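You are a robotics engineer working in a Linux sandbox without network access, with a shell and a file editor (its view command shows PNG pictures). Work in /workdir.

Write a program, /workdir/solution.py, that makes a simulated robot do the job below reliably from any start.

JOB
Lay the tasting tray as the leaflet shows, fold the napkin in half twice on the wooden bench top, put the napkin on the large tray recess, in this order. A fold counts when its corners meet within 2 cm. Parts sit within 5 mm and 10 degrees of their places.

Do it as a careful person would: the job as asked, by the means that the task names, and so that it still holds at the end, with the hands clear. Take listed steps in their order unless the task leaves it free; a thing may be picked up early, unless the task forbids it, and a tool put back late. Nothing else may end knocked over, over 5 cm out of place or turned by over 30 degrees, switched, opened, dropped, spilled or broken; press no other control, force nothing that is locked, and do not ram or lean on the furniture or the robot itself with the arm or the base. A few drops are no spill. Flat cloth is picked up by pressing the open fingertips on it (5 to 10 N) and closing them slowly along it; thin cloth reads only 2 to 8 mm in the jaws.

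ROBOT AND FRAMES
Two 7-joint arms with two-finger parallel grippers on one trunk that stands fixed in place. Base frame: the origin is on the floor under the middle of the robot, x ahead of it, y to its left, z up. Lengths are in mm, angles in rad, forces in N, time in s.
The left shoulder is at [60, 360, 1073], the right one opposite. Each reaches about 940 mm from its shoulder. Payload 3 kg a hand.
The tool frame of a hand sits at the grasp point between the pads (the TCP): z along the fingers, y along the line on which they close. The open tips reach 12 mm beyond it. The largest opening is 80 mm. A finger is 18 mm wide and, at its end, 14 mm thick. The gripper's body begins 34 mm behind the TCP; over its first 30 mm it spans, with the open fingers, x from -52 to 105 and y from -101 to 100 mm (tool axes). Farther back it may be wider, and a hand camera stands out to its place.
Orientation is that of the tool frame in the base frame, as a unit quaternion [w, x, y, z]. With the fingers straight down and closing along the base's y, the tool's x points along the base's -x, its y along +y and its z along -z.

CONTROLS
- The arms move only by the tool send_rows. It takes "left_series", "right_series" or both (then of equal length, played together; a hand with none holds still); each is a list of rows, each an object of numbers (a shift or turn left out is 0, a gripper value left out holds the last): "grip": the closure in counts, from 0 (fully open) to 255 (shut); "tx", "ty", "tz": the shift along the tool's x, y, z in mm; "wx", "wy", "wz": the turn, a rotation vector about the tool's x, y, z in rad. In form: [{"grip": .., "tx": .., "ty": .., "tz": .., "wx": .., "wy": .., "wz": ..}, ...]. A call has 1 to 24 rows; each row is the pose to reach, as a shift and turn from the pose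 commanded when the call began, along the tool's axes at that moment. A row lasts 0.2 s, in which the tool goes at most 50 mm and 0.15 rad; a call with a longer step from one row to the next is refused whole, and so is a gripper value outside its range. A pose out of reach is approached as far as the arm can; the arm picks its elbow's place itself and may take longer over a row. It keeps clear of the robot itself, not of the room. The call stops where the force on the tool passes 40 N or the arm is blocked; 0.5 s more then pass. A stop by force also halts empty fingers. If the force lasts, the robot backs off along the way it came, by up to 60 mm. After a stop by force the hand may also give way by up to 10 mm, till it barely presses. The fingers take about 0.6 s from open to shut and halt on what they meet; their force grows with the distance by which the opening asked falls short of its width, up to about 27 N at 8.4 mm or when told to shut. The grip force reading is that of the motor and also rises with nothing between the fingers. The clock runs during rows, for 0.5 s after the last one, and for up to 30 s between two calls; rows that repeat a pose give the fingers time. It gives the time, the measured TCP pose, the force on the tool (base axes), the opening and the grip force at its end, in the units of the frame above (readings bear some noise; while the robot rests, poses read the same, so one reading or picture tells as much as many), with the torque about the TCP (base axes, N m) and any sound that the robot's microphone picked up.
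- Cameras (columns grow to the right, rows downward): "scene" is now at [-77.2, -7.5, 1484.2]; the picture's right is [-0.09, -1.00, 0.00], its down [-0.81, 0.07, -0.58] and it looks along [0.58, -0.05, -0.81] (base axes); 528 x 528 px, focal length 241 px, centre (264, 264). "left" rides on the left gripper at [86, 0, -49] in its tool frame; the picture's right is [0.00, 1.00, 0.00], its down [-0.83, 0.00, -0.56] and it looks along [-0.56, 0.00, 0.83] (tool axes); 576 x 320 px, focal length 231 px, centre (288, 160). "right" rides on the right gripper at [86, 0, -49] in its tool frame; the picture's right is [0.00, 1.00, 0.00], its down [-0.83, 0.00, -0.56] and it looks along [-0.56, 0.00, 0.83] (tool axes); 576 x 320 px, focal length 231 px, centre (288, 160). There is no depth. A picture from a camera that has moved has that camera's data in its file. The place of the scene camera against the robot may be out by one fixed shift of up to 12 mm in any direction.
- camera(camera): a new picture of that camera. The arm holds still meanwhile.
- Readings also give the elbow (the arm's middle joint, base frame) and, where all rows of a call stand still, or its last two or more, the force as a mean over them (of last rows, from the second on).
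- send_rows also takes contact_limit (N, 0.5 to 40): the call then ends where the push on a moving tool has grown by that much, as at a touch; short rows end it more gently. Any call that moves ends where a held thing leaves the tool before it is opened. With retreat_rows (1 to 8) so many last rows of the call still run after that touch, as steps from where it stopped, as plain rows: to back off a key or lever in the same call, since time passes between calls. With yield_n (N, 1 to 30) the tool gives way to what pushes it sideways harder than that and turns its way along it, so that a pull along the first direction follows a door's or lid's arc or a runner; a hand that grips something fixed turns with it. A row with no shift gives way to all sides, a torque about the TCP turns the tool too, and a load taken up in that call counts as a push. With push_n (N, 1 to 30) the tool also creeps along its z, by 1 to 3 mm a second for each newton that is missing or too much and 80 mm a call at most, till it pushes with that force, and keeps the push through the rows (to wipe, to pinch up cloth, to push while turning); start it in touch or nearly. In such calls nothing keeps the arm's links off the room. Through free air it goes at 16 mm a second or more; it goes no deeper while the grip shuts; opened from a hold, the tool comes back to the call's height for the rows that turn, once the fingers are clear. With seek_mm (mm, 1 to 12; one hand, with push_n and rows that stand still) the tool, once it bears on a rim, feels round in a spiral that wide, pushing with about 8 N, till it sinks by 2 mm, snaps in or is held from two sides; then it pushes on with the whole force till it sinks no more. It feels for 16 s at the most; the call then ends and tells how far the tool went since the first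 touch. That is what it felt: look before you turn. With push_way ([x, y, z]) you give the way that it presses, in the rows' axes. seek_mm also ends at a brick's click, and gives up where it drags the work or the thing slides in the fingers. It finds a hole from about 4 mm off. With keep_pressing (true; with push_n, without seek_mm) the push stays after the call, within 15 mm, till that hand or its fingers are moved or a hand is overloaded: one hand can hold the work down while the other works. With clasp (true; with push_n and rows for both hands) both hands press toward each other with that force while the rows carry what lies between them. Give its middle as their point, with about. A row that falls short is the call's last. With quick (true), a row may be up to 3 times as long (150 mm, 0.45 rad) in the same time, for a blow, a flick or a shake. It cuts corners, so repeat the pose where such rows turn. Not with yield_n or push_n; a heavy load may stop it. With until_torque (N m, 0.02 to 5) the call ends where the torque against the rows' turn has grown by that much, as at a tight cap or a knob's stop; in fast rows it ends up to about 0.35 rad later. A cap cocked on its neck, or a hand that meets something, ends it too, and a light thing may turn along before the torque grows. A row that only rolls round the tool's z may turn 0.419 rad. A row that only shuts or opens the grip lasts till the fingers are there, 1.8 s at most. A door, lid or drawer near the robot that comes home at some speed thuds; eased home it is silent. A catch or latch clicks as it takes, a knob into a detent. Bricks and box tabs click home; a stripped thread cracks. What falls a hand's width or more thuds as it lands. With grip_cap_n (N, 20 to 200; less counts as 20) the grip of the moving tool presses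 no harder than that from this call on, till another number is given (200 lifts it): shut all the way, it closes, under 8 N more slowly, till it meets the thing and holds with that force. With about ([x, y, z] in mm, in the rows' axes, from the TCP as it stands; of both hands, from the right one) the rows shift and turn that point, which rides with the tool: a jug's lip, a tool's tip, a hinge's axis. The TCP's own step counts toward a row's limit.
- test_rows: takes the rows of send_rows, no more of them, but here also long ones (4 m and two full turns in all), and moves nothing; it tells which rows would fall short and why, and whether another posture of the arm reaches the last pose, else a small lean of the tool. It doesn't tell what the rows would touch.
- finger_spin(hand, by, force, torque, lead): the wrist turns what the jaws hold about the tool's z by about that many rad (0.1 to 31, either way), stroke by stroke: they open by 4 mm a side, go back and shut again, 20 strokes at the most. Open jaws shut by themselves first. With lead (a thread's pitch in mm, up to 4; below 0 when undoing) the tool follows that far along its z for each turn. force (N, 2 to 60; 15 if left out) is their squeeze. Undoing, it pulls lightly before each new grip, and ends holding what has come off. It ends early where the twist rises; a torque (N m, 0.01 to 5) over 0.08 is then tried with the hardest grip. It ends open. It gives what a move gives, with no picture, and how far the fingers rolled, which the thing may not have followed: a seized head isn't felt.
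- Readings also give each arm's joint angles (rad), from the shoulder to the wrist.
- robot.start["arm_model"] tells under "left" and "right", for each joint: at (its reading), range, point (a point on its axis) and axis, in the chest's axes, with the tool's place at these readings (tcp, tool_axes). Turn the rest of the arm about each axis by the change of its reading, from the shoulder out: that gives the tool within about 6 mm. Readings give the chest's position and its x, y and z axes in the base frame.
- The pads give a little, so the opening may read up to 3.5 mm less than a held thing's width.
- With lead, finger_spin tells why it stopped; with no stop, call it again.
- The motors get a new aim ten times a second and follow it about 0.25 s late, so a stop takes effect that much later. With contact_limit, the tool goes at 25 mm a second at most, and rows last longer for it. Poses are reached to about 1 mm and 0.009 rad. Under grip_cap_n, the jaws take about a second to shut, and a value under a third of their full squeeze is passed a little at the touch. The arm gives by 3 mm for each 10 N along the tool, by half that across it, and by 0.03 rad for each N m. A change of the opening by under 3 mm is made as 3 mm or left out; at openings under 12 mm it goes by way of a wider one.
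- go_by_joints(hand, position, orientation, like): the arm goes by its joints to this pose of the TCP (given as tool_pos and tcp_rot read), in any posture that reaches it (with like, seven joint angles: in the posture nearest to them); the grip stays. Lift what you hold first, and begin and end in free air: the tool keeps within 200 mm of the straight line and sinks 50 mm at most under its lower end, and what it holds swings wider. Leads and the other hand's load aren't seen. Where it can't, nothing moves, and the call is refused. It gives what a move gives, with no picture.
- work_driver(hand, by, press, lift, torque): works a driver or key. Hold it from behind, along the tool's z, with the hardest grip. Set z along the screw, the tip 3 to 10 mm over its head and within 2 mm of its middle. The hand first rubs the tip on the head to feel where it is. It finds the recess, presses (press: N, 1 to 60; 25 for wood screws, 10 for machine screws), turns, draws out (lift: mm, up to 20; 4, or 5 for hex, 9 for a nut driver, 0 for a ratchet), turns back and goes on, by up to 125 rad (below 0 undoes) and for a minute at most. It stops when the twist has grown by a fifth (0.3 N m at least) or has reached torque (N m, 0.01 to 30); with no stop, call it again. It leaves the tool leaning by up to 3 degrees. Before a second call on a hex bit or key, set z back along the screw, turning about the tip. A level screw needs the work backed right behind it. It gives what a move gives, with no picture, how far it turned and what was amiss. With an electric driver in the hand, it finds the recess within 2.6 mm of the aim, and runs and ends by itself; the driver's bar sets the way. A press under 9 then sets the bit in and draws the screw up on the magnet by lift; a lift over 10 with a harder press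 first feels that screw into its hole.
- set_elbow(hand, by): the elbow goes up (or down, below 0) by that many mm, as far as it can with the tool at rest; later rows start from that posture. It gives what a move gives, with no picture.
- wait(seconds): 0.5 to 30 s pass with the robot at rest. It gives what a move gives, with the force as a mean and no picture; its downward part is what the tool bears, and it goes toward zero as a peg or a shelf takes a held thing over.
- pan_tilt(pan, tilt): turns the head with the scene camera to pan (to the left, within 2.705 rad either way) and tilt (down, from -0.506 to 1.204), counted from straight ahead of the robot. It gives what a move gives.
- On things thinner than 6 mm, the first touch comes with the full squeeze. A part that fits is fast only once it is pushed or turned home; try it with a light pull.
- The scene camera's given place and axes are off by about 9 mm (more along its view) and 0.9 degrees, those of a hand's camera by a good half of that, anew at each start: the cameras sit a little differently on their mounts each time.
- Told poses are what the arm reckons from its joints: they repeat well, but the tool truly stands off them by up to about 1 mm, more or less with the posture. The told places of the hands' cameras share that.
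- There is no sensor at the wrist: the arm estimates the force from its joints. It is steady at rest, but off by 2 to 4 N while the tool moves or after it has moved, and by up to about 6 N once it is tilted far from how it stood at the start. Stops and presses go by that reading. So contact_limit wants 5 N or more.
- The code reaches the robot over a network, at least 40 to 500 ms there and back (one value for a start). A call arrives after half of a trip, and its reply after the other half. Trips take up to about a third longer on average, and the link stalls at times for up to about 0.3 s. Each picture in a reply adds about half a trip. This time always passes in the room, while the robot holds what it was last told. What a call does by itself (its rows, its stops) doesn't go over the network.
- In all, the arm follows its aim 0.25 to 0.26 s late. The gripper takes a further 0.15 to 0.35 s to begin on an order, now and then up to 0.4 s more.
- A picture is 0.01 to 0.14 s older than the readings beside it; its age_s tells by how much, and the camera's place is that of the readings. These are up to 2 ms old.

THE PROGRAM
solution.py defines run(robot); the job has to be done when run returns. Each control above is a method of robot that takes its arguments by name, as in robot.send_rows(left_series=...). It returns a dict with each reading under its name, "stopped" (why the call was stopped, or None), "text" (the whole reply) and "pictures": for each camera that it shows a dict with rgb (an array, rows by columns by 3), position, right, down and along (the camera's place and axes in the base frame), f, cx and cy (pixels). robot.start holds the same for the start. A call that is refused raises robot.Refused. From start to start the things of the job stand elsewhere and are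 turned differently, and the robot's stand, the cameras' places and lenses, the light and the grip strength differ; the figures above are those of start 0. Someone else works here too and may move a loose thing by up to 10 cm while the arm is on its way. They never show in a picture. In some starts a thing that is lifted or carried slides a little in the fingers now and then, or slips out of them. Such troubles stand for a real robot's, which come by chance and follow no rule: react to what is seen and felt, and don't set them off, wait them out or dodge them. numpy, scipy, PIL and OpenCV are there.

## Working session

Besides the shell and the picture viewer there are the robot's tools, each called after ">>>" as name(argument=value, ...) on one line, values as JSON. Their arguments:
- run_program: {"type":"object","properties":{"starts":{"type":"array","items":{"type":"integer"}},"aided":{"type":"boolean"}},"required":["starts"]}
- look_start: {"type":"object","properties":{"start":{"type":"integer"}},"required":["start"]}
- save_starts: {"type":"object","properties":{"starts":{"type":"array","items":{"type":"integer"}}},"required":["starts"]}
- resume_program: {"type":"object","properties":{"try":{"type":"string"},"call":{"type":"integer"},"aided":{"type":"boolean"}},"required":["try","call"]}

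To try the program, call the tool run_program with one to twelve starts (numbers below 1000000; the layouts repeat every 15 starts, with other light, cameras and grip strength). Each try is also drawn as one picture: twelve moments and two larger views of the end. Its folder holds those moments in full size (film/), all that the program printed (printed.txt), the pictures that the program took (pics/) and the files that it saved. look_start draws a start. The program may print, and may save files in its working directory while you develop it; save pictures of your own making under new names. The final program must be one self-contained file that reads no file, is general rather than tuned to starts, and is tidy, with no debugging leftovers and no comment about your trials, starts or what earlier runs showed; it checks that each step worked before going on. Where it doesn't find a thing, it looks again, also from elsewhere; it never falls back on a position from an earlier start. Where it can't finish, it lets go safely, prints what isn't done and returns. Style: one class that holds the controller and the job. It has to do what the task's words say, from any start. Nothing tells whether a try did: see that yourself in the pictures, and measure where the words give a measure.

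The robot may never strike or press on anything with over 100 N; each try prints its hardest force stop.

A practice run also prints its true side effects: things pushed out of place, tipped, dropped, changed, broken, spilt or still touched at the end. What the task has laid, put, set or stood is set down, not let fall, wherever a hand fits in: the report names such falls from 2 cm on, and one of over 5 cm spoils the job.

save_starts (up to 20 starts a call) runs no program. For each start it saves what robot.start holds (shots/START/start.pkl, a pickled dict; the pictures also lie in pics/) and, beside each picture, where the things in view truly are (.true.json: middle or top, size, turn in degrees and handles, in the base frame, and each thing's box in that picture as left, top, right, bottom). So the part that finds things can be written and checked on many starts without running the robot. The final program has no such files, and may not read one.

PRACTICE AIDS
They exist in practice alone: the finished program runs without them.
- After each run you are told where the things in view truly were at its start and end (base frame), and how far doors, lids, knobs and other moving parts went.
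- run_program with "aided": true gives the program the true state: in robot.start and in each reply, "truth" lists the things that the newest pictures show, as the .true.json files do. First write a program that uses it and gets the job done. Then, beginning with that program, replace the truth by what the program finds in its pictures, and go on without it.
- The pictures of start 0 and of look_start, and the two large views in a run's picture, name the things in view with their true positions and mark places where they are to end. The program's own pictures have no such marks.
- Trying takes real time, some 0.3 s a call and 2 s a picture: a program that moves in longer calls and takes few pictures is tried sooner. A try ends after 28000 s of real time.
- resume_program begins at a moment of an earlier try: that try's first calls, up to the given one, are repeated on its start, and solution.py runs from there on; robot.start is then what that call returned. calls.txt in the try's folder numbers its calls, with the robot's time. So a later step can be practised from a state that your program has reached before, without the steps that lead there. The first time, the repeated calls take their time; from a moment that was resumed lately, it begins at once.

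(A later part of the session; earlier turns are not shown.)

>>> run_program(starts=[1,16,31,7,22,13,28,4,19,3,12,14], aided=true)

```text
start 1: the program ran to its end; ended at 418 s after 221 calls; force stops 0; side effects: none; picture: runs/064_start1/film.png
truly, at the start (base frame, mm): tasting tray middle [841.0, -161.0, 747.0], turned -91.0 degrees; flavour card middle [689.0, 194.0, 773.0], turned -77.0 degrees; iced petit four middle [628.0, -146.0, 763.0], turned 91.0 degrees; iced petit four middle [603.0, 19.0, 761.0], turned -89.0 degrees; iced petit four middle [671.0, -231.0, 763.0], turned 85.0 degrees; iced petit four middle [628.0, -49.0, 763.0], turned 78.0 degrees; cake fork middle [594.0, -339.0, 746.0], turned 163.0 degrees; cake fork middle [692.0, -365.0, 746.0], turned 1.0 degrees; napkin middle [769.0, 231.0, 757.0], its own corners [[746.0, 321.0, 742.0], [732.0, 242.0, 749.0], [831.0, 117.0, 741.0], [781.0, 278.0, 761.0]], 25% lying open; wooden bench top top [874.0, 370.0, 740.0], turned -90.0 degrees; large tray recess top [843.0, -59.0, 749.0], turned -91.0 degrees; clothes peg middle [642.0, 395.0, 748.0], turned -10.0 degrees; sample plate middle [654.0, -90.0, 743.0], turned -91.0 degrees
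truly, at the end (base frame, mm): tasting tray middle [841.0, -161.0, 747.0], turned -91.0 degrees; flavour card middle [910.0, -113.0, 752.0], turned -91.0 degrees; iced petit four middle [853.0, -204.0, 766.0], turned 89.0 degrees; iced petit four middle [852.0, -270.0, 767.0], turned 178.0 degrees; iced petit four middle [784.0, -203.0, 766.0], turned 89.0 degrees; iced petit four middle [781.0, -269.0, 766.0], turned 89.0 degrees; cake fork middle [594.0, -339.0, 746.0], turned 163.0 degrees; cake fork middle [692.0, -365.0, 746.0], turned 1.0 degrees; napkin middle [769.0, 231.0, 757.0], its own corners [[746.0, 321.0, 742.0], [732.0, 242.0, 749.0], [831.0, 117.0, 741.0], [781.0, 278.0, 761.0]], 25% lying open; wooden bench top top [874.0, 370.0, 740.0], turned -90.0 degrees; large tray recess top [843.0, -59.0, 749.0], turned -91.0 degrees; clothes peg middle [642.0, 395.0, 748.0], turned -10.0 degrees; teal t-shirt middle [819.0, 640.0, 742.0], its own corners (two of the hem, then the upper outer ends) [[587.0, 806.0, 742.0], [587.0, 473.0, 742.0], [933.0, 387.0, 743.0], [933.0, 892.0, 743.0]], the middle of its top edge [1021.0, 640.0, 742.0], 100% lying open

start 16: the program ran to its end; ended at 508 s after 319 calls; force stops 0; side effects: none; picture: runs/064_start16/film.png
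truly, at the start (base frame, mm): tasting tray middle [841.0, -161.0, 747.0], turned -91.0 degrees; flavour card middle [689.0, 194.0, 773.0], turned -77.0 degrees; iced petit four middle [628.0, -146.0, 763.0], turned 91.0 degrees; iced petit four middle [603.0, 19.0, 761.0], turned -89.0 degrees; iced petit four middle [671.0, -231.0, 763.0], turned 85.0 degrees; iced petit four middle [628.0, -49.0, 763.0], turned 78.0 degrees; cake fork middle [594.0, -339.0, 746.0], turned 163.0 degrees; cake fork middle [692.0, -365.0, 746.0], turned 1.0 degrees; napkin middle [769.0, 231.0, 757.0], its own corners [[746.0, 321.0, 742.0], [732.0, 242.0, 749.0], [831.0, 117.0, 741.0], [781.0, 278.0, 761.0]], 25% lying open; wooden bench top top [874.0, 370.0, 740.0], turned -90.0 degrees; large tray recess top [843.0, -59.0, 749.0], turned -91.0 degrees; clothes peg middle [642.0, 395.0, 748.0], turned -10.0 degrees; sample plate middle [654.0, -90.0, 743.0], turned -91.0 degrees
truly, at the end (base frame, mm): tasting tray middle [840.0, -161.0, 747.0], turned -91.0 degrees; flavour card middle [917.0, -263.0, 782.0], turned -91.0 degrees; iced petit four middle [853.0, -204.0, 766.0], turned 89.0 degrees; iced petit four middle [852.0, -269.0, 767.0], turned 179.0 degrees; iced petit four middle [781.0, -203.0, 766.0], turned -1.0 degrees; iced petit four middle [781.0, -269.0, 766.0], turned 89.0 degrees; cake fork middle [594.0, -339.0, 746.0], turned 163.0 degrees; cake fork middle [692.0, -365.0, 746.0], turned 1.0 degrees; napkin middle [769.0, 231.0, 757.0], its own corners [[746.0, 321.0, 742.0], [732.0, 242.0, 749.0], [831.0, 117.0, 741.0], [781.0, 278.0, 761.0]], 25% lying open; wooden bench top top [874.0, 370.0, 740.0], turned -90.0 degrees; large tray recess top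 [842.0, -59.0, 749.0], turned -91.0 degrees; leaflet middle [1085.0, -53.0, 873.0], turned -90.0 degrees; sample plate middle [654.0, -90.0, 743.0], turned -92.0 degrees; clothes peg middle [642.0, 395.0, 748.0], turned -10.0 degrees

start 31: the program ran to its end; ended at 381 s after 234 calls; force stops 0; side effects: none; picture: runs/064_start31/film.png
truly, at the start (base frame, mm): tasting tray middle [841.0, -161.0, 747.0], turned -91.0 degrees; flavour card middle [689.0, 195.0, 773.0], turned -77.0 degrees; iced petit four middle [628.0, -145.0, 763.0], turned 91.0 degrees; iced petit four middle [603.0, 19.0, 761.0], turned -89.0 degrees; iced petit four middle [671.0, -231.0, 763.0], turned 85.0 degrees; iced petit four middle [628.0, -48.0, 763.0], turned 78.0 degrees; cake fork middle [594.0, -339.0, 746.0], turned 163.0 degrees; cake fork middle [692.0, -365.0, 746.0], turned 1.0 degrees; napkin middle [769.0, 231.0, 757.0], its own corners [[746.0, 321.0, 742.0], [732.0, 242.0, 749.0], [831.0, 117.0, 741.0], [781.0, 278.0, 761.0]], 25% lying open; wooden bench top top [874.0, 370.0, 740.0], turned -90.0 degrees; large tray recess top [843.0, -59.0, 749.0], turned -91.0 degrees; sample plate middle [654.0, -90.0, 743.0], turned -91.0 degrees; clothes peg middle [642.0, 395.0, 748.0], turned -10.0 degrees
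truly, at the end (base frame, mm): tasting tray middle [841.0, -161.0, 747.0], turned -91.0 degrees; flavour card middle [918.0, -262.0, 782.0], turned -91.0 degrees; iced petit four middle [852.0, -204.0, 766.0], turned 89.0 degrees; iced petit four middle [852.0, -270.0, 767.0], turned 179.0 degrees; iced petit four middle [782.0, -203.0, 766.0], turned 89.0 degrees; iced petit four middle [779.0, -268.0, 766.0], turned 89.0 degrees; cake fork middle [594.0, -339.0, 746.0], turned 163.0 degrees; cake fork middle [692.0, -365.0, 746.0], turned 1.0 degrees; napkin middle [769.0, 231.0, 757.0], its own corners [[746.0, 321.0, 742.0], [732.0, 242.0, 749.0], [831.0, 117.0, 741.0], [781.0, 278.0, 761.0]], 25% lying open; wooden bench top top [874.0, 370.0, 740.0], turned -90.0 degrees; large tray recess top [843.0, -59.0, 749.0], turned -91.0 degrees; leaflet middle [1085.0, -53.0, 873.0], turned -90.0 degrees; sample plate middle [654.0, -90.0, 743.0], turned -91.0 degrees; clothes peg middle [642.0, 395.0, 748.0], turned -10.0 degrees

start 7: the program ran to its end; ended at 370 s after 226 calls; force stops 0; side effects: none; picture: runs/064_start7/film.png
truly, at the start (base frame, mm): tasting tray middle [794.0, -167.0, 747.0], turned -90.0 degrees; flavour card middle [689.0, 221.0, 773.0], turned -78.0 degrees; iced petit four middle [616.0, -33.0, 763.0], turned -145.0 degrees; iced petit four middle [582.0, 67.0, 762.0], turned -64.0 degrees; iced petit four middle [627.0, -160.0, 763.0], turned -86.0 degrees; iced petit four middle [726.0, 131.0, 757.0], turned -85.0 degrees; cake fork middle [601.0, -288.0, 746.0], turned 2.0 degrees; cake fork middle [645.0, -303.0, 746.0], turned -1.0 degrees; napkin middle [820.0, 261.0, 756.0], its own corners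 [[786.0, 373.0, 741.0], [776.0, 286.0, 741.0], [840.0, 144.0, 741.0], [935.0, 329.0, 741.0]], 37% lying open; wooden bench top top [874.0, 420.0, 740.0], turned -90.0 degrees; large tray recess top [794.0, -65.0, 749.0], turned -90.0 degrees; sample plate middle [626.0, -45.0, 743.0], turned -89.0 degrees; clothes peg middle [642.0, 445.0, 748.0], turned -10.0 degrees
truly, at the end (base frame, mm): tasting tray middle [794.0, -167.0, 747.0], turned -90.0 degrees; flavour card middle [872.0, -267.0, 782.0], turned -90.0 degrees; iced petit four middle [806.0, -210.0, 766.0], turned 180.0 degrees; iced petit four middle [806.0, -275.0, 767.0], turned -91.0 degrees; iced petit four middle [736.0, -209.0, 766.0], turned -90.0 degrees; iced petit four middle [736.0, -276.0, 766.0], turned 179.0 degrees; cake fork middle [601.0, -288.0, 746.0], turned 2.0 degrees; cake fork middle [645.0, -303.0, 746.0], turned -1.0 degrees; napkin middle [820.0, 261.0, 756.0], its own corners [[786.0, 373.0, 741.0], [776.0, 286.0, 741.0], [840.0, 144.0, 741.0], [935.0, 329.0, 741.0]], 37% lying open; wooden bench top top [874.0, 420.0, 740.0], turned -90.0 degrees; large tray recess top [794.0, -65.0, 749.0], turned -90.0 degrees; sample plate middle [626.0, -45.0, 743.0], turned -89.0 degrees; clothes peg middle [642.0, 445.0, 748.0], turned -10.0 degrees; leaflet middle [1024.0, -72.0, 873.0], turned -91.0 degrees

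start 22: the program ran to its end; ended at 500 s after 303 calls; force stops 0; side effects: none; picture: runs/064_start22/film.png
truly, at the start (base frame, mm): tasting tray middle [794.0, -167.0, 747.0], turned -90.0 degrees; flavour card middle [689.0, 221.0, 773.0], turned -78.0 degrees; iced petit four middle [616.0, -33.0, 763.0], turned -145.0 degrees; iced petit four middle [582.0, 67.0, 762.0], turned -64.0 degrees; iced petit four middle [627.0, -160.0, 763.0], turned -86.0 degrees; iced petit four middle [726.0, 131.0, 757.0], turned -85.0 degrees; cake fork middle [601.0, -288.0, 746.0], turned 2.0 degrees; cake fork middle [645.0, -303.0, 746.0], turned -1.0 degrees; napkin middle [820.0, 261.0, 756.0], its own corners [[786.0, 373.0, 741.0], [776.0, 286.0, 741.0], [840.0, 144.0, 741.0], [935.0, 329.0, 741.0]], 37% lying open; wooden bench top top [874.0, 420.0, 740.0], turned -90.0 degrees; large tray recess top [794.0, -65.0, 749.0], turned -90.0 degrees; sample plate middle [626.0, -45.0, 743.0], turned -89.0 degrees; clothes peg middle [642.0, 445.0, 748.0], turned -10.0 degrees
truly, at the end (base frame, mm): tasting tray middle [794.0, -167.0, 747.0], turned -90.0 degrees; flavour card middle [873.0, -266.0, 782.0], turned -90.0 degrees; iced petit four middle [806.0, -210.0, 766.0], turned 180.0 degrees; iced petit four middle [807.0, -276.0, 767.0], turned -90.0 degrees; iced petit four middle [736.0, -210.0, 766.0], turned -90.0 degrees; iced petit four middle [737.0, -276.0, 766.0], turned 180.0 degrees; cake fork middle [601.0, -288.0, 746.0], turned 2.0 degrees; cake fork middle [645.0, -303.0, 746.0], turned -1.0 degrees; napkin middle [820.0, 261.0, 756.0], its own corners [[786.0, 373.0, 741.0], [776.0, 286.0, 741.0], [840.0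, 144.0, 741.0], [935.0, 329.0, 741.0]], 37% lying open; wooden bench top top [874.0, 420.0, 740.0], turned -90.0 degrees; large tray recess top [794.0, -65.0, 749.0], turned -90.0 degrees; sample plate middle [626.0, -45.0, 743.0], turned -89.0 degrees; clothes peg middle [642.0, 445.0, 748.0], turned -10.0 degrees; leaflet middle [1024.0, -72.0, 873.0], turned -91.0 degrees

start 13: the program ran to its end; ended at 428 s after 266 calls; force stops 0; side effects: none; picture: runs/064_start13/film.png
truly, at the start (base frame, mm): tasting tray middle [823.0, -244.0, 747.0], turned -87.0 degrees; flavour card middle [622.0, 136.0, 773.0], turned -87.0 degrees; iced petit four middle [598.0, -51.0, 763.0], turned 70.0 degrees; iced petit four middle [684.0, 110.0, 758.0], turned -48.0 degrees; iced petit four middle [650.0, -261.0, 763.0], turned 79.0 degrees; iced petit four middle [647.0, -119.0, 763.0], turned -26.0 degrees; cake fork middle [560.0, -189.0, 746.0], turned 180.0 degrees; cake fork middle [610.0, -376.0, 746.0], turned 153.0 degrees; napkin middle [808.0, 211.0, 757.0], its own corners [[813.0, 298.0, 742.0], [771.0, 222.0, 741.0], [844.0, 76.0, 741.0], [897.0, 252.0, 741.0]], 26% lying open; wooden bench top top [874.0, 320.0, 740.0], turned -90.0 degrees; large tray recess top [817.0, -142.0, 749.0], turned -87.0 degrees; sample plate middle [627.0, -145.0, 743.0], turned -90.0 degrees; clothes peg middle [642.0, 345.0, 748.0], turned -10.0 degrees
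truly, at the end (base frame, mm): tasting tray middle [823.0, -244.0, 747.0], turned -87.0 degrees; flavour card middle [907.0, -339.0, 782.0], turned -87.0 degrees; iced petit four middle [838.0, -286.0, 766.0], turned -177.0 degrees; iced petit four middle [843.0, -352.0, 767.0], turned -176.0 degrees; iced petit four middle [767.0, -291.0, 766.0], turned -176.0 degrees; iced petit four middle [772.0, -357.0, 766.0], turned -176.0 degrees; cake fork middle [560.0, -189.0, 746.0], turned 180.0 degrees; cake fork middle [610.0, -376.0, 746.0], turned 153.0 degrees; napkin middle [808.0, 211.0, 757.0], its own corners [[813.0, 298.0, 742.0], [771.0, 222.0, 741.0], [844.0, 76.0, 741.0], [897.0, 252.0, 741.0]], 26% lying open; wooden bench top top [874.0, 320.0, 740.0], turned -90.0 degrees; large tray recess top [816.0, -142.0, 749.0], turned -87.0 degrees; leaflet middle [1064.0, -175.0, 873.0], turned -91.0 degrees; sample plate middle [627.0, -145.0, 743.0], turned -90.0 degrees; clothes peg middle [642.0, 345.0, 748.0], turned -10.0 degrees

start 28: the program ran to its end; ended at 531 s after 320 calls; force stops 0; side effects: none; picture: runs/064_start28/film.png
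truly, at the start (base frame, mm): tasting tray middle [823.0, -243.0, 747.0], turned -87.0 degrees; flavour card middle [622.0, 136.0, 773.0], turned -87.0 degrees; iced petit four middle [598.0, -51.0, 763.0], turned 70.0 degrees; iced petit four middle [684.0, 110.0, 758.0], turned -48.0 degrees; iced petit four middle [650.0, -261.0, 763.0], turned 79.0 degrees; iced petit four middle [647.0, -119.0, 763.0], turned -26.0 degrees; cake fork middle [560.0, -189.0, 746.0], turned 180.0 degrees; cake fork middle [610.0, -376.0, 746.0], turned 153.0 degrees; napkin middle [808.0, 212.0, 757.0], its own corners [[813.0, 298.0, 742.0], [771.0, 222.0, 741.0], [844.0, 77.0, 741.0], [897.0, 252.0, 741.0]], 26% lying open; wooden bench top top [874.0, 320.0, 740.0], turned -90.0 degrees; large tray recess top [817.0, -142.0, 749.0], turned -87.0 degrees; clothes peg middle [642.0, 345.0, 748.0], turned -10.0 degrees
truly, at the end (base frame, mm): tasting tray middle [822.0, -243.0, 747.0], turned -87.0 degrees; flavour card middle [907.0, -339.0, 782.0], turned -87.0 degrees; iced petit four middle [837.0, -286.0, 766.0], turned -177.0 degrees; iced petit four middle [842.0, -352.0, 767.0], turned -176.0 degrees; iced petit four middle [768.0, -290.0, 766.0], turned -176.0 degrees; iced petit four middle [772.0, -355.0, 766.0], turned 93.0 degrees; cake fork middle [560.0, -189.0, 746.0], turned 180.0 degrees; cake fork middle [610.0, -376.0, 746.0], turned 153.0 degrees; napkin middle [808.0, 212.0, 757.0], its own corners [[813.0, 298.0, 742.0], [771.0, 222.0, 741.0], [844.0, 77.0, 741.0], [897.0, 252.0, 741.0]], 26% lying open; wooden bench top top [874.0, 320.0, 740.0], turned -90.0 degrees; large tray recess top [816.0, -142.0, 749.0], turned -87.0 degrees; leaflet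 middle [1064.0, -174.0, 873.0], turned -91.0 degrees; sample plate middle [627.0, -145.0, 743.0], turned -90.0 degrees; clothes peg middle [642.0, 345.0, 748.0], turned -10.0 degrees

start 4: the program ran to its end; ended at 568 s after 286 calls; force stops 0; side effects: none; picture: runs/064_start4/film.png
truly, at the start (base frame, mm): tasting tray middle [800.0, -234.0, 747.0], turned -87.0 degrees; flavour card middle [593.0, 83.0, 773.0], turned -107.0 degrees; iced petit four middle [627.0, -184.0, 763.0], turned -86.0 degrees; iced petit four middle [728.0, 38.0, 758.0], turned -138.0 degrees; iced petit four middle [600.0, -265.0, 763.0], turned -76.0 degrees; iced petit four middle [575.0, -31.0, 761.0], turned -74.0 degrees; cake fork middle [597.0, -411.0, 746.0], turned 11.0 degrees; cake fork middle [645.0, -391.0, 746.0], turned 6.0 degrees; napkin middle [822.0, 156.0, 758.0], its own corners [[801.0, 248.0, 741.0], [767.0, 168.0, 741.0], [824.0, -15.0, 741.0], [858.0, 207.0, 743.0]], 31% lying open; wooden bench top top [874.0, 320.0, 740.0], turned -90.0 degrees; large tray recess top [794.0, -133.0, 749.0], turned -87.0 degrees; sample plate middle [627.0, -145.0, 743.0], turned -90.0 degrees; clothes peg middle [642.0, 345.0, 748.0], turned -10.0 degrees
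truly, at the end (base frame, mm): tasting tray middle [800.0, -233.0, 747.0], turned -87.0 degrees; flavour card middle [923.0, -293.0, 752.0], turned -82.0 degrees; iced petit four middle [813.0, -275.0, 766.0], turned 94.0 degrees; iced petit four middle [818.0, -340.0, 767.0], turned 3.0 degrees; iced petit four middle [744.0, -280.0, 766.0], turned 93.0 degrees; iced petit four middle [748.0, -345.0, 766.0], turned -176.0 degrees; cake fork middle [597.0, -411.0, 746.0], turned 11.0 degrees; cake fork middle [645.0, -391.0, 746.0], turned 6.0 degrees; napkin middle [822.0, 156.0, 758.0], its own corners [[801.0, 248.0, 741.0], [767.0, 168.0, 741.0], [824.0, -15.0, 741.0], [858.0, 207.0, 743.0]], 31% lying open; wooden bench top top [874.0, 320.0, 740.0], turned -90.0 degrees; large tray recess top [794.0, -131.0, 749.0], turned -87.0 degrees; clothes peg middle [642.0, 345.0, 748.0], turned -10.0 degrees

start 19: the program ran to its end; ended at 385 s after 247 calls; force stops 0; side effects: none; picture: runs/064_start19/film.png
truly, at the start (base frame, mm): tasting tray middle [800.0, -234.0, 747.0], turned -87.0 degrees; flavour card middle [593.0, 83.0, 773.0], turned -107.0 degrees; iced petit four middle [627.0, -184.0, 763.0], turned -86.0 degrees; iced petit four middle [728.0, 38.0, 758.0], turned -138.0 degrees; iced petit four middle [600.0, -265.0, 763.0], turned -76.0 degrees; iced petit four middle [575.0, -31.0, 761.0], turned -74.0 degrees; cake fork middle [597.0, -411.0, 746.0], turned 11.0 degrees; cake fork middle [645.0, -391.0, 746.0], turned 6.0 degrees; napkin middle [822.0, 156.0, 758.0], its own corners [[801.0, 248.0, 741.0], [767.0, 168.0, 741.0], [824.0, -15.0, 741.0], [858.0, 207.0, 743.0]], 31% lying open; wooden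 bench top top [874.0, 320.0, 740.0], turned -90.0 degrees; large tray recess top [794.0, -133.0, 749.0], turned -87.0 degrees; clothes peg middle [642.0, 345.0, 748.0], turned -10.0 degrees; sample plate middle [627.0, -145.0, 743.0], turned -90.0 degrees
truly, at the end (base frame, mm): tasting tray middle [799.0, -235.0, 747.0], turned -87.0 degrees; flavour card middle [884.0, -331.0, 782.0], turned -87.0 degrees; iced petit four middle [814.0, -277.0, 766.0], turned -177.0 degrees; iced petit four middle [817.0, -343.0, 767.0], turned 3.0 degrees; iced petit four middle [744.0, -280.0, 766.0], turned 93.0 degrees; iced petit four middle [747.0, -345.0, 766.0], turned -177.0 degrees; cake fork middle [597.0, -411.0, 746.0], turned 11.0 degrees; cake fork middle [645.0, -391.0, 746.0], turned 6.0 degrees; napkin middle [822.0, 156.0, 758.0], its own corners [[801.0, 248.0, 741.0], [767.0, 168.0, 741.0], [824.0, -15.0, 741.0], [858.0, 207.0, 743.0]], 31% lying open; wooden bench top top [874.0, 320.0, 740.0], turned -90.0 degrees; large tray recess top [793.0, -133.0, 749.0], turned -87.0 degrees; sample plate middle [627.0, -145.0, 743.0], turned -90.0 degrees; leaflet middle [1058.0, -50.0, 873.0], turned -89.0 degrees; clothes peg middle [642.0, 345.0, 748.0], turned -10.0 degrees

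start 3: the program ran to its end; ended at 417 s after 248 calls; force stops 0; side effects: none; picture: runs/064_start3/film.png
truly, at the start (base frame, mm): tasting tray middle [815.0, -215.0, 747.0], turned -92.0 degrees; flavour card middle [618.0, 234.0, 773.0], turned -113.0 degrees; iced petit four middle [654.0, 51.0, 763.0], turned 81.0 degrees; iced petit four middle [741.0, 73.0, 758.0], turned 92.0 degrees; iced petit four middle [649.0, -227.0, 763.0], turned -15.0 degrees; iced petit four middle [580.0, -169.0, 761.0], turned -64.0 degrees; cake fork middle [615.0, -368.0, 746.0], turned 1.0 degrees; cake fork middle [648.0, -345.0, 746.0], turned 0.0 degrees; napkin middle [816.0, 236.0, 756.0], its own corners [[796.0, 327.0, 741.0], [765.0, 253.0, 741.0], [818.0, 109.0, 741.0], [924.0, 284.0, 741.0]], 36% lying open; wooden bench top top [874.0, 370.0, 740.0], turned -90.0 degrees; large tray recess top [818.0, -113.0, 749.0], turned -92.0 degrees; sample plate middle [634.0, -102.0, 743.0], turned -94.0 degrees; clothes peg middle [642.0, 395.0, 748.0], turned -10.0 degrees
truly, at the end (base frame, mm): tasting tray middle [815.0, -215.0, 747.0], turned -92.0 degrees; flavour card middle [890.0, -318.0, 782.0], turned -92.0 degrees; iced petit four middle [826.0, -258.0, 766.0], turned -3.0 degrees; iced petit four middle [822.0, -323.0, 767.0], turned 88.0 degrees; iced petit four middle [755.0, -255.0, 766.0], turned -92.0 degrees; iced petit four middle [754.0, -321.0, 766.0], turned -92.0 degrees; cake fork middle [615.0, -368.0, 746.0], turned 1.0 degrees; cake fork middle [648.0, -345.0, 746.0], turned 0.0 degrees; napkin middle [816.0, 236.0, 756.0], its own corners [[796.0, 327.0, 741.0], [765.0, 253.0, 741.0], [818.0, 109.0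, 741.0], [924.0, 284.0, 741.0]], 36% lying open; wooden bench top top [874.0, 370.0, 740.0], turned -90.0 degrees; large tray recess top [818.0, -113.0, 749.0], turned -92.0 degrees; sample plate middle [634.0, -102.0, 743.0], turned -94.0 degrees; clothes peg middle [642.0, 395.0, 748.0], turned -10.0 degrees

start 12: the program ran to its end; ended at 374 s after 238 calls; force stops 0; side effects: none; picture: runs/064_start12/film.png
truly, at the start (base frame, mm): tasting tray middle [814.0, -221.0, 747.0], turned -87.0 degrees; flavour card middle [586.0, 122.0, 773.0], turned -93.0 degrees; iced petit four middle [596.0, -189.0, 763.0], turned 151.0 degrees; iced petit four middle [615.0, -117.0, 764.0], turned 109.0 degrees; iced petit four middle [638.0, -263.0, 763.0], turned -178.0 degrees; iced petit four middle [677.0, 72.0, 757.0], turned -145.0 degrees; cake fork middle [611.0, -384.0, 746.0], turned -3.0 degrees; cake fork middle [663.0, -387.0, 746.0], turned 3.0 degrees; napkin middle [821.0, 174.0, 753.0], its own corners [[807.0, 261.0, 742.0], [799.0, 169.0, 741.0], [850.0, 37.0, 741.0], [897.0, 237.0, 741.0]], 29% lying open; wooden bench top top [874.0, 320.0, 740.0], turned -90.0 degrees; large tray recess top [809.0, -119.0, 749.0], turned -87.0 degrees; clothes peg middle [642.0, 345.0, 748.0], turned -10.0 degrees; sample plate middle [613.0, -147.0, 743.0], turned -88.0 degrees
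truly, at the end (base frame, mm): tasting tray middle [814.0, -221.0, 747.0], turned -87.0 degrees; flavour card middle [899.0, -316.0, 782.0], turned -87.0 degrees; iced petit four middle [829.0, -263.0, 766.0], turned -86.0 degrees; iced petit four middle [833.0, -329.0, 767.0], turned -87.0 degrees; iced petit four middle [760.0, -267.0, 766.0], turned 3.0 degrees; iced petit four middle [764.0, -333.0, 766.0], turned -86.0 degrees; cake fork middle [611.0, -384.0, 746.0], turned -3.0 degrees; cake fork middle [663.0, -387.0, 746.0], turned 3.0 degrees; napkin middle [821.0, 174.0, 753.0], its own corners [[807.0, 261.0, 742.0], [799.0, 169.0, 741.0], [850.0, 37.0, 741.0], [897.0, 237.0, 741.0]], 29% lying open; wooden bench top top [874.0, 320.0, 740.0], turned -90.0 degrees; large tray recess top [808.0, -119.0, 749.0], turned -87.0 degrees; sample plate middle [613.0, -147.0, 743.0], turned -88.0 degrees; clothes peg middle [642.0, 345.0, 748.0], turned -10.0 degrees; leaflet middle [1076.0, -44.0, 873.0], turned -87.0 degrees

start 14: the program ran to its end; ended at 443 s after 253 calls; force stops 0; side effects: none; picture: runs/064_start14/film.png
truly, at the start (base frame, mm): tasting tray middle [822.0, -214.0, 747.0], turned -91.0 degrees; flavour card middle [611.0, 154.0, 773.0], turned -65.0 degrees; iced petit four middle [639.0, -12.0, 763.0], turned 83.0 degrees; iced petit four middle [681.0, 148.0, 758.0], turned -133.0 degrees; iced petit four middle [632.0, -202.0, 763.0], turned -91.0 degrees; iced petit four middle [627.0, -99.0, 763.0], turned -96.0 degrees; cake fork middle [665.0, -389.0, 746.0], turned 13.0 degrees; cake fork middle [602.0, -406.0, 746.0], turned -169.0 degrees; napkin middle [806.0, 206.0, 757.0], its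 own corners [[786.0, 296.0, 742.0], [765.0, 223.0, 741.0], [828.0, 71.0, 741.0], [899.0, 263.0, 741.0]], 31% lying open; wooden bench top top [874.0, 320.0, 740.0], turned -90.0 degrees; large tray recess top [824.0, -112.0, 749.0], turned -91.0 degrees; sample plate middle [624.0, -137.0, 743.0], turned -94.0 degrees; clothes peg middle [642.0, 345.0, 748.0], turned -10.0 degrees
truly, at the end (base frame, mm): tasting tray middle [822.0, -214.0, 747.0], turned -91.0 degrees; flavour card middle [899.0, -316.0, 782.0], turned -91.0 degrees; iced petit four middle [833.0, -258.0, 766.0], turned -1.0 degrees; iced petit four middle [834.0, -324.0, 767.0], turned -1.0 degrees; iced petit four middle [764.0, -256.0, 766.0], turned -91.0 degrees; iced petit four middle [762.0, -322.0, 766.0], turned -91.0 degrees; cake fork middle [665.0, -389.0, 746.0], turned 13.0 degrees; cake fork middle [602.0, -406.0, 746.0], turned -169.0 degrees; napkin middle [806.0, 206.0, 757.0], its own corners [[786.0, 296.0, 742.0], [765.0, 223.0, 741.0], [828.0, 71.0, 741.0], [899.0, 263.0, 741.0]], 31% lying open; wooden bench top top [874.0, 320.0, 740.0], turned -90.0 degrees; large tray recess top [824.0, -112.0, 749.0], turned -91.0 degrees; leaflet middle [1069.0, -109.0, 873.0], turned -94.0 degrees; sample plate middle [624.0, -137.0, 743.0], turned -94.0 degrees; clothes peg middle [642.0, 345.0, 748.0], turned -10.0 degrees
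```

```bash
cd /workdir/dev; for s in 1 16 31 7 22 13 28 4 19 3 12 14; do echo "== $s"; sed -n '/CAKES/,$p' /workdir/runs/064_start$s/log.txt | grep -vE "route|elbow|holding|File|\^|~~|STOP|seated (lemon|rasp|pist|choc)[a-z]* True|card before|carried|dropped on" | cut -c1-125 | sed -E 's/ +/ /g'; done
```

```text
== 1
314 CAKES
326 inspect card [687.1 194.5 779.8] 1.00 err [-1.9 0.5 1.3] yaw 0 tilt 0/0
354 pick card right True cost 13.0 [0. 1.3 9.7] pitch 0 lean 21 gap 1.6 23.3
362 DROP 45 [11.9 50.3 81.5]
378 search card
417 Traceback (most recent call last):
 j.lay('card')
 part = self.inspect(slot)
 p = super().inspect(slot); self.log('inspect', slot, p.place, '%.2f' % p.support, self.truth_of(p)); return p
 self.search_for(slot)
 self.log('search', slot); super().search_for(slot)
 raise self.Trouble(f"the {slot} is not in sight")
<run_path>.TastingJob.Trouble: the card is not in sight

== 16
228 CAKES
238 inspect card [687.9 194.2 778.9] 0.93 err [-1.1 0.2 0.4] yaw 0 tilt 0/0
260 pick card right True cost 13.0 [0. 0.7 9.3] pitch 0 lean 21 gap 1.8 22.9
263 DROP -5 [-214. 348.1 75.9]
294 inspect card [692.5 204.3 741.3] 0.79 FALLEN err [ 0.9 -0.7 -1.3] yaw 10/10 slope -4/-4
319 pick card left True cost 0.0 [-33.5 0. 14.5] pitch 0 lean 0 gap 11.2 17.1
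334 TROUBLE the fallen card slipped out of the fingers
334 NOTE the fallen card slipped out of the fingers
361 inspect card [546.6 246. 739.4] 0.86 FALLEN err [-0.8 -1. -0.8] yaw 180/180 slope -8/-8
377 pick card left True cost 0.0 [-33.5 0. 14.5] pitch 0 lean 0 gap 11.2 19.9
390 STAND
434 inspect card [616.6 245.3 778.1] 0.94 err [-0.4 -0.7 -0.4] yaw 0 tilt 0/0
456 pick card right True cost 3.0 [0. 0.4 8.8] pitch -16 lean 21 gap 1.8 22.3
496 seated card True [ 0.7 -0.3 0.1] 0.88 err [-0.3 0.5 0. ] yaw 0 tilt 0/1
502 seated card False [ 1.4 -0.6 3.1] 0.52 err [-0.1 0.6 3.1] yaw -2 tilt 0/5
508 seated card True [ 0.5 -0.3 -0.1] 0.87 err [-0.3 0.3 -0.1] yaw -0 tilt 0/1
508 DONE
== 31
243 CAKES
254 inspect card [688.9 194.3 778.9] 0.86 err [-0.1 -0.7 0.4] yaw -0 tilt 0/0
278 pick card right True cost 13.0 [-0. -0.1 8.9] pitch 0 lean 21 gap 1.8 16.2
286 DROP 45 [18.9 41.4 78. ]
307 inspect card [ 875.6 -119.7 789.5] 0.96 err [-0.4 -1. -1. ] yaw 1 tilt 3/4
328 pick card right True cost 13.0 [0. 0.1 9.5] pitch 0 lean 21 gap 1.7 17.8
369 seated card True [ 0.2 -0.4 0.5] 0.95 err [-0.8 -1.7 -0.4] yaw 0 tilt 0/1
375 seated card False [ 1.6 -0.5 3.1] 0.54 err [-0.5 -1. 2.2] yaw -1 tilt 0/8
381 seated card True [ 0.3 -0.4 0.7] 0.85 err [-0.7 -1.8 -0.2] yaw 0 tilt 0/0
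381 DONE
== 7
252 CAKES
262 inspect card [687.7 220.8 778.4] 0.64 err [-1.3 -0.2 -0.1] yaw -1 tilt 0/0
287 pick card right True cost 12.0 [0. 0.3 9.7] pitch 0 lean 17 gap 1.6 20.8
296 DROP -90 [ 52.4 -80.7 80.9]
315 inspect card [ 861.5 -248.8 794.3] 0.79 err [-0.6 -0.8 1.8] yaw 0 tilt 0/0
333 pick card right True cost 5.4 [ 0. 0.2 21.1] pitch -24 lean 17 gap 1.6 20.9
364 seated card True [ 0.4 -0.1 0. ] 0.71 err [-0.1 -0.3 0.1] yaw -0 tilt 0/1
370 seated card True [ 0.4 -0. 1. ] 0.70 err [ 0.1 -0.6 1.1] yaw -0 tilt 0/1
370 DONE
== 22
256 CAKES
266 inspect card [688.9 220. 778.7] 0.81 err [-0.1 -1. 0.2] yaw -0 tilt 0/0
290 pick card right True cost 12.0 [0. 0.1 8.5] pitch 0 lean 17 gap 1.6 25.1
297 DROP -5 [47.7 -2.1 79. ]
318 inspect card [ 852.8 -164.4 791.5] 0.66 err [ 0.8 -0.4 -1. ] yaw 4 tilt 7/0
338 pick card right True cost 12.0 [-0. -0.3 9.5] pitch 0 lean 17 gap 1.6 24.5
376 seated card False [-0.1 -0.9 2.8] 0.79 err [-0.1 -0.6 -0.6] yaw 1 tilt 3/4
385 inspect card [ 871.6 -268.3 790.6] 0.80 err [-0.4 -0.6 0.1] yaw 0 tilt 3/3
405 pick card right True cost 14.7 [-0. 0.3 20.7] pitch 0 lean 17 gap 1.6 24.8
434 seated card False [ 0.8 -0.1 2.4] 0.87 err [-0.1 -0.8 -1. ] yaw 0 tilt 3/3
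444 inspect card [ 872.4 -267.7 790.3] 0.92 err [-0.6 -1. -0.2] yaw 1 tilt 3/3
463 pick card right True cost 14.9 [-0. -0.1 21.6] pitch 0 lean 17 gap 1.4 25.0
494 seated card True [ 0.9 0.8 -0.2] 0.82 err [-0. -0.7 -0.6] yaw 0 tilt 0/1
500 seated card True [0.7 0.5 0.9] 0.73 err [-0.3 -0.5 0.5] yaw -1 tilt 0/1
500 DONE
== 13
270 CAKES
280 inspect card [622. 136.5 779.4] 0.96 err [0. 0.5 0.9] yaw 0 tilt 0/0
298 pick card right True cost 0.0 [-0. -0.7 8.5] pitch 0 lean 17 gap 1.7 21.8
307 DROP -90 [ 52.9 -91.4 80.4]
326 inspect card [ 894.5 -330.6 794.2] 0.89 err [-0.5 1.4 1.7] yaw -0 tilt 0/0
345 pick card right True cost 14.4 [-0. -0.9 20.8] pitch 0 lean 17 gap 1.7 18.4
347 SHORT {'right': (array([ 877. , -333.6, 841.9]), array([ 880.8, -340. , 844.9]), array([ 0. , 1.3, 0. , 0.5, -0. ,
347 TROUBLE the card did not get to its place in the fingers
347 NOTE the card did not get to its place in the fingers
366 inspect card [ 879.6 -332.6 792.4] 0.68 err [ 0.6 1.4 -0.1] yaw 0 tilt 0/0
385 pick card right True cost 14.4 [ 0. 0. 21.2] pitch 0 lean 17 gap 1.7 18.3
417 seated card True [ 0.4 -0.7 0.1] 0.85 err [ 0.2 0.8 -0.2] yaw 1 tilt 0/0
422 seated card False [ 3.3 -0.4 -1.4] 0.55 err [ 2.6 1.3 -1.7] yaw -1 tilt 0/9
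428 seated card True [ 0.3 -0.9 0.7] 0.87 err [0.1 0.6 0.3] yaw 1 tilt 0/1
428 DONE
== 28
285 CAKES
297 inspect card [622.8 135.7 778.9] 0.93 err [ 0.8 -0.3 0.4] yaw 1 tilt 0/0
316 pick card right True cost 0.0 [0. 0.6 9.1] pitch 0 lean 17 gap 1.8 17.5
323 DROP 45 [21.7 39.5 81.9]
343 search card
366 inspect card [ 852.3 -198.8 791.3] 0.89 err [-0.8 1. 0.8] yaw -1 tilt 3/3
385 pick card right True cost 2.0 [-0. -0.3 8.4] pitch -16 lean 17 gap 1.8 17.8
418 seated card False [ 0.8 -1.6 2.6] 0.89 err [-0.7 0. -0.6] yaw 0 tilt 3/3
421 search card
431 inspect card [ 907.3 -339.7 790.6] 0.81 err [-0.7 0. 0.1] yaw 0 tilt 3/3
450 pick card right True cost 14.9 [ 0. 0.2 21.7] pitch 0 lean 17 gap 1.8 18.1
452 SHORT {'right': (array([ 886.3, -340.9, 842. ]), array([ 879.3, -339.3, 845.8]), array([-0.1, 1.4, 0.3, 0.5, -0.3,
452 TROUBLE the card did not get to its place in the fingers
452 NOTE the card did not get to its place in the fingers
468 inspect card [ 889.5 -342.4 794. ] 0.98 err [-0.5 0.6 1.5] yaw -0 tilt 0/0
486 pick card right True cost 14.4 [ 0. 0.1 21.5] pitch 0 lean 17 gap 1.5 17.4
518 seated card True [ 0.7 -0.5 0.8] 0.87 err [-0.3 0.2 0.6] yaw 0 tilt 0/0
524 seated card False [ 2.8 -0.8 -0.3] 0.36 err [ 1.7 -0.2 -0.5] yaw -2 tilt 0/5
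530 seated card True [ 0.7 -0.5 0.3] 0.85 err [-0.1 0.3 0. ] yaw 0 tilt 0/1
530 DONE
== 4
332 CAKES
344 inspect card [592.2 84.3 779.3] 0.93 err [-0.8 1.4 0.8] yaw -0 tilt 0/0
367 pick card right True cost 0.0 [0. 0.2 9.9] pitch 0 lean 17 gap 1.5 26.0
373 DROP 45 [-21.9 91.7 82.6]
396 search card
407 inspect card [ 742.2 -107.4 787.9] 0.89 err [0.2 0.6 0.4] yaw -0 tilt 0/0
424 pick card right True cost 0.0 [0. 0.4 8.8] pitch 0 lean 17 gap 1.5 26.2
463 seated card False [ 0.4 -2.4 0.3] 0.38 err [-29.2 -3.5 27.7] yaw 1 tilt 99/22
477 inspect card [ 923.6 -327. 753. ] 0.96 FALLEN err [ 3. 0.8 -0.9] yaw 3/3 slope -12/-9
491 DRAW from [118.5 -99.9 4.2]
517 SHORT {'right': (array([ 894.2, -210.2, 766.3]), array([ 775.8, -145.7, 772.8]), array([ 0.2, 1.5, 0. , 0.5, -0.1,
521 DRAWN True [119.8 18.3 4.2] [ 2.7 0.1 -9.6]
521 search card
568 Traceback (most recent call last):
 j.lay('card')
 part = self.inspect(slot)
 p = super().inspect(slot); self.log('inspect', slot, p.place, '%.2f' % p.support, self.truth_of(p)); return p
 self.search_for(slot)
 self.log('search', slot); super().search_for(slot)
 raise self.Trouble(f"the {slot} is not in sight")
<run_path>.TastingJob.Trouble: the card is not in sight

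== 19
257 CAKES
268 inspect card [592.9 82.6 778.3] 0.91 err [-0.1 -0.4 -0.2] yaw -0 tilt 0/0
288 pick card right True cost 0.0 [0. 0.5 8.9] pitch 0 lean 17 gap 1.8 16.4
294 DROP 45 [20.9 39.2 81.3]
320 inspect card [ 825. -190.8 792.1] 0.82 err [-2. 0.9 1.6] yaw 0 tilt 3/3
337 pick card right True cost 0.0 [-0. -0.3 8.9] pitch 0 lean 17 gap 1.8 16.7
366 HOLD changed card [-0. -0.3 8.9] [-0. -0.3 25.2]
373 seated card True [-0.3 -1. 1.3] 0.88 err [-1.3 0.9 1.1] yaw 0 tilt 0/0
379 seated card False [ 1. -1. -1.] 0.72 err [-1.1 1.2 -1.2] yaw 0 tilt 0/6
384 seated card True [ 0. -0.8 1.1] 0.87 err [-0.9 0.8 0.9] yaw 0 tilt 0/0
384 DONE
== 3
283 CAKES
292 inspect card [617.7 234.5 778.6] 0.95 err [-0.2 0.5 0.1] yaw 0 tilt 0/0
313 pick card right True cost 1.0 [-0. -0.1 8.8] pitch -8 lean 17 gap 1.8 19.8
322 DROP -50 [ 48. -52.3 80.3]
342 inspect card [ 874.2 -268.3 792.6] 0.81 err [0.2 0.7 0.1] yaw 0 tilt 0/0
362 pick card right True cost 14.4 [-0. -0.4 20.9] pitch 0 lean 17 gap 1.8 19.0
403 HOLD changed card [-0. -0.4 20.9] [-0. -0.4 28.2]
411 seated card True [ 0.1 -1. 0.7] 0.90 err [-0.2 1.2 -0.4] yaw -0 tilt 0/1
416 seated card True [-0.1 -0.9 1.3] 0.63 err [-0.3 1. 0.2] yaw -1 tilt 0/1
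416 DONE
== 12
268 CAKES
278 inspect card [584.8 123.5 778.2] 0.92 err [-1.2 1.5 -0.3] yaw 0 tilt 0/0
298 pick card right True cost 0.0 [0. 0.5 9. ] pitch 0 lean 17 gap 1.7 17.7
306 DROP -90 [ 53. -90.1 78.4]
322 inspect card [ 883.3 -309.3 792.7] 0.79 err [-0.7 -0.3 0.2] yaw 0 tilt 0/0
341 pick card right True cost 14.4 [ 0. 0.2 20.9] pitch 0 lean 17 gap 1.7 17.5
369 seated card True [1.5 0.4 0.7] 0.96 err [0.2 0.1 0.1] yaw 0 tilt 0/0
374 seated card True [ 1. -0. 0.2] 0.53 err [-0.3 -0.2 -0.3] yaw -0 tilt 0/2
374 DONE
== 14
317 CAKES
328 inspect card [611.7 154.1 778.9] 0.96 err [0.7 0.1 0.4] yaw -1 tilt 0/0
351 pick card right True cost 0.0 [0. 0.3 9.2] pitch 0 lean 17 gap 1.8 23.1
360 DROP -90 [ 52.3 -79.7 80.8]
378 inspect card [ 882.8 -295.7 793.8] 0.92 err [-1.2 -0.7 1.3] yaw 0 tilt 0/0
398 pick card right True cost 14.4 [ 0. 0.1 21. ] pitch 0 lean 17 gap 1.8 23.4
430 seated card True [ 0.3 -0.9 1.1] 0.85 err [-0.7 -0.8 0.9] yaw 0 tilt 0/0
436 seated card False [ 1.3 -0.4 1. ] 0.52 err [-0.3 -0.6 0.8] yaw -2 tilt 0/5
443 seated card True [ 0.7 -0.6 0.7] 0.88 err [-0.6 -0.8 0.4] yaw 0 tilt 0/0
443 DONE
```

```bash
cd /workdir/dev; for s in 4 22 28 16 31 7 13 19 3 12 14; do echo "== $s"; sed -n '/CAKES/,$p' /workdir/runs/064_start$s/log.txt | grep -E "STOP|card before|carried card|seated card|HOLD" | cut -c1-150 | sed -E 's/ +/ /g; s/\(right hand\): F //' | tail -n +2 | head -22; done | head -120
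```

```text
== 4
376 card before release [-50. 129.2 33.3] 0 [-22.6 82.1 113. ]
431 carried card 1.5 err [ 0.5 0.5 -1.1] yaw 0 tilt 17/17
443 STOP row 16 changed by as mu z [(800.7, [-0.5, -1.1, 1.2])]
448 STOP row 8 changed by as muc z [(800.6, [0.6, -0.3, 1.7])]
448 card before release [ 64.8 -100.5 38.3] 17 [ 61.3 -99.2 51.9]
463 seated card False [ 0.4 -2.4 0.3] 0.38 err [-29.2 -3.5 27.7] yaw 1 tilt 99/22
510 STOP row 15 changed by as mu z [(778.6, [0.4, -0.3, 0.0])]
== 22
341 carried card 1.6 err [ 1.1 -1.2 -2.2] yaw 2 tilt 18/16
357 STOP row 15 changed by as mu z [(802.6, [-2.8, -1.3, 1.5])]
361 card before release [ 66. -98.6 38.7] 19 [ 61.7 -100.3 51.2]
376 seated card False [-0.1 -0.9 2.8] 0.79 err [-0.1 -0.6 -0.6] yaw 1 tilt 3/4
408 carried card 1.6 err [-0.4 -0.2 0.7] yaw 1 tilt 17/17
418 STOP row 15 changed by as mu z [(813.5, [-1.3, 0.9, 0.9])]
422 card before release [ 66.6 -99.3 36.7] 17 [ 58.8 -99.8 61.8]
434 seated card False [ 0.8 -0.1 2.4] 0.87 err [-0.1 -0.8 -1. ] yaw 0 tilt 3/3
466 carried card 1.4 err [-0.9 -1.5 2.4] yaw -0 tilt 17/17
481 STOP row 6 changed by as muc z [(810.2, [0.9, 0.6, 2.1])]
481 card before release [ 68.5 -98.6 33.7] 18 [ 59.3 -100.6 61.9]
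494 seated card True [ 0.9 0.8 -0.2] 0.82 err [-0. -0.7 -0.6] yaw 0 tilt 0/1
500 seated card True [0.7 0.5 0.9] 0.73 err [-0.3 -0.5 0.5] yaw -1 tilt 0/1
== 28
389 carried card 1.8 err [-0.1 0.8 0.6] yaw 1 tilt 17/17
404 card before release [ 68.2 -101.7 36.5] 18 [ 63.8 -100.4 50.2]
418 seated card False [ 0.8 -1.6 2.6] 0.89 err [-0.7 0. -0.6] yaw 0 tilt 3/3
452 carried card 1.8 err [ 0. -0.1 -0.1] yaw 1 tilt 7/6
455 STOP row 7 changed by as muc z [(817.0, [0.7, -0.9, 0.4])]
489 carried card 1.5 err [0. 0.7 2.2] yaw 0 tilt 17/17
504 card before release [ 68.7 -101. 33.5] 19 [ 59.3 -100.5 60.2]
518 seated card True [ 0.7 -0.5 0.8] 0.87 err [-0.3 0.2 0.6] yaw 0 tilt 0/0
524 seated card False [ 2.8 -0.8 -0.3] 0.36 err [ 1.7 -0.2 -0.5] yaw -2 tilt 0/5
530 seated card True [ 0.7 -0.5 0.3] 0.85 err [-0.1 0.3 0. ] yaw 0 tilt 0/1
== 16
266 card before release [-160.7 361.7 -5.7] 94 [-214. 338.5 106.5]
316 STOP row 21 (left hand): F changed by as muc z [(756.6, [0.7, -1.1, 1.6])]
330 carried card 11.2 FALLEN err [-1.2 1.6 -0. ] yaw -180/180 slope -0/-1
333 STOP row 1 (left hand): the held thing left the tool; the comman z [(773.8, [0.6, 1.2, -0.2])]
374 STOP row 20 (left hand): F changed by as muc z [(758.2, [2.1, 0.8, 0.6])]
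380 carried card 11.2 FALLEN err [-0.1 -0.7 -1.6] yaw 180/180 slope -0/0
387 STOP row 14 (left hand): F changed by as muc z [(757.8, [1.4, -1.2, 0.5])]
424 STOP row 11 (left hand): F changed by as muc z [(798.8, [1.8, 0.2, 0.4])]
466 carried card 1.8 err [-0.3 -0.1 -0. ] yaw 0 tilt 21/21
481 STOP row 10 changed by as mu z [(794.7, [1.6, 0.3, 1.3])]
496 seated card True [ 0.7 -0.3 0.1] 0.88 err [-0.3 0.5 0. ] yaw 0 tilt 0/1
502 seated card False [ 1.4 -0.6 3.1] 0.52 err [-0.1 0.6 3.1] yaw -2 tilt 0/5
508 seated card True [ 0.5 -0.3 -0.1] 0.87 err [-0.3 0.3 -0.1] yaw -0 tilt 0/1
== 31
334 carried card 1.7 err [ 0.3 -0.8 -1.6] yaw 1 tilt 21/21
351 STOP row 16 changed by as mu z [(799.2, [-1.8, -0.3, 1.2])]
356 STOP row 8 changed by as muc z [(796.6, [-0.1, -1.0, 2.6])]
356 card before release [ 65.2 -99. 36.2] 21 [ 59.7 -99.6 48.8]
369 seated card True [ 0.2 -0.4 0.5] 0.95 err [-0.8 -1.7 -0.4] yaw 0 tilt 0/1
375 seated card False [ 1.6 -0.5 3.1] 0.54 err [-0.5 -1. 2.2] yaw -1 tilt 0/8
381 seated card True [ 0.3 -0.4 0.7] 0.85 err [-0.7 -1.8 -0.2] yaw 0 tilt 0/0
== 7
336 carried card 1.6 err [-0.7 -0.5 1. ] yaw -0 tilt 17/17
349 STOP row 7 changed by as muc z [(808.6, [4.2, 0.8, 0.0])]
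349 card before release [ 67. -99.5 33.2] 18 [ 58.9 -99.5 59.8]
364 seated card True [ 0.4 -0.1 0. ] 0.71 err [-0.1 -0.3 0.1] yaw -0 tilt 0/1
370 seated card True [ 0.4 -0. 1. ] 0.70 err [ 0.1 -0.6 1.1] yaw -0 tilt 0/1
== 13
347 carried card 1.7 err [0.4 1.3 1.6] yaw 0 tilt 3/3
350 STOP row 8 changed by as muc z [(815.3, [-0.8, 0.3, 1.0])]
389 carried card 1.7 err [ 0.5 1.6 -0.7] yaw 0 tilt 17/17
399 STOP row 14 changed by as mu z [(810.0, [-0.6, 3.0, -1.4])]
403 STOP row 8 changed by as muc z [(807.0, [0.7, 1.3, 2.5])]
403 card before release [ 67.8 -101.5 33.7] 17 [ 60. -100.3 58.7]
417 seated card True [ 0.4 -0.7 0.1] 0.85 err [ 0.2 0.8 -0.2] yaw 1 tilt 0/0
422 seated card False [ 3.3 -0.4 -1.4] 0.55 err [ 2.6 1.3 -1.7] yaw -1 tilt 0/9
428 seated card True [ 0.3 -0.9 0.7] 0.87 err [0.1 0.6 0.3] yaw 1 tilt 0/1
== 19
342 carried card 1.5 err [-4.5 1.2 14.2] yaw 1 tilt 17/17
349 STOP row 5 changed by as muc z [(812.9, [-0.9, -1.0, 0.7])]
360 STOP row 9 changed by as muc z [(810.3, [0.0, 0.3, 1.5])]
360 card before release [ 67.6 -101.1 34.5] 18 [ 58.6 -100.7 61.8]
366 HOLD changed card [-0. -0.3 8.9] [-0. -0.3 25.2]
373 seated card True [-0.3 -1. 1.3] 0.88 err [-1.3 0.9 1.1] yaw 0 tilt 0/0
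379 seated card False [ 1. -1. -1.] 0.72 err [-1.1 1.2 -1.2] yaw 0 tilt 0/6
384 seated card True [ 0. -0.8 1.1] 0.87 err [-0.9 0.8 0.9] yaw 0 tilt 0/0
== 3
364 carried card 1.8 err [-1.4 1.6 4.8] yaw 0 tilt 17/17
381 STOP row 12 changed by as mu z [(814.8, [-2.5, -1.2, 0.0])]
397 card before release [ 66.6 -101. 34.4] 18 [ 57. -100.2 64.3]
403 HOLD changed card [-0. -0.4 20.9] [-0. -0.4 28.2]
411 seated card True [ 0.1 -1. 0.7] 0.90 err [-0.2 1.2 -0.4] yaw -0 tilt 0/1
416 seated card True [-0.1 -0.9 1.3] 0.63 err [-0.3 1. 0.2] yaw -1 tilt 0/1
== 12
344 carried card 1.7 err [ 0.6 -0.5 -0.4] yaw 0 tilt 17/17
352 STOP row 16 changed by as mu z [(810.2, [-0.8, 0.4, -0.1])]
356 card before release [ 66.3 -100.1 34.8] 18 [ 58.4 -99.7 59.7]
369 seated card True [1.5 0.4 0.7] 0.96 err [0.2 0.1 0.1] yaw 0 tilt 0/0
374 seated card True [ 1. -0. 0.2] 0.53 err [-0.3 -0.2 -0.3] yaw -0 tilt 0/2
== 14
402 carried card 1.8 err [-0.2 -0.2 0.9] yaw -0 tilt 17/17
411 STOP row 16 changed by as mu z [(811.6, [-1.8, -0.1, 0.9])]
415 card before release [ 68.3 -99.7 34.5] 18 [ 59. -100.9 60.5]
430 seated card True [ 0.3 -0.9 1.1] 0.85 err [-0.7 -0.8 0.9] yaw 0 tilt 0/0
436 seated card False [ 1.3 -0.4 1. ] 0.52 err [-0.3 -0.6 0.8] yaw -2 tilt 0/5
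443 seated card True [ 0.7 -0.6 0.7] 0.88 err [-0.6 -0.8 0.4] yaw 0 tilt 0/0
```

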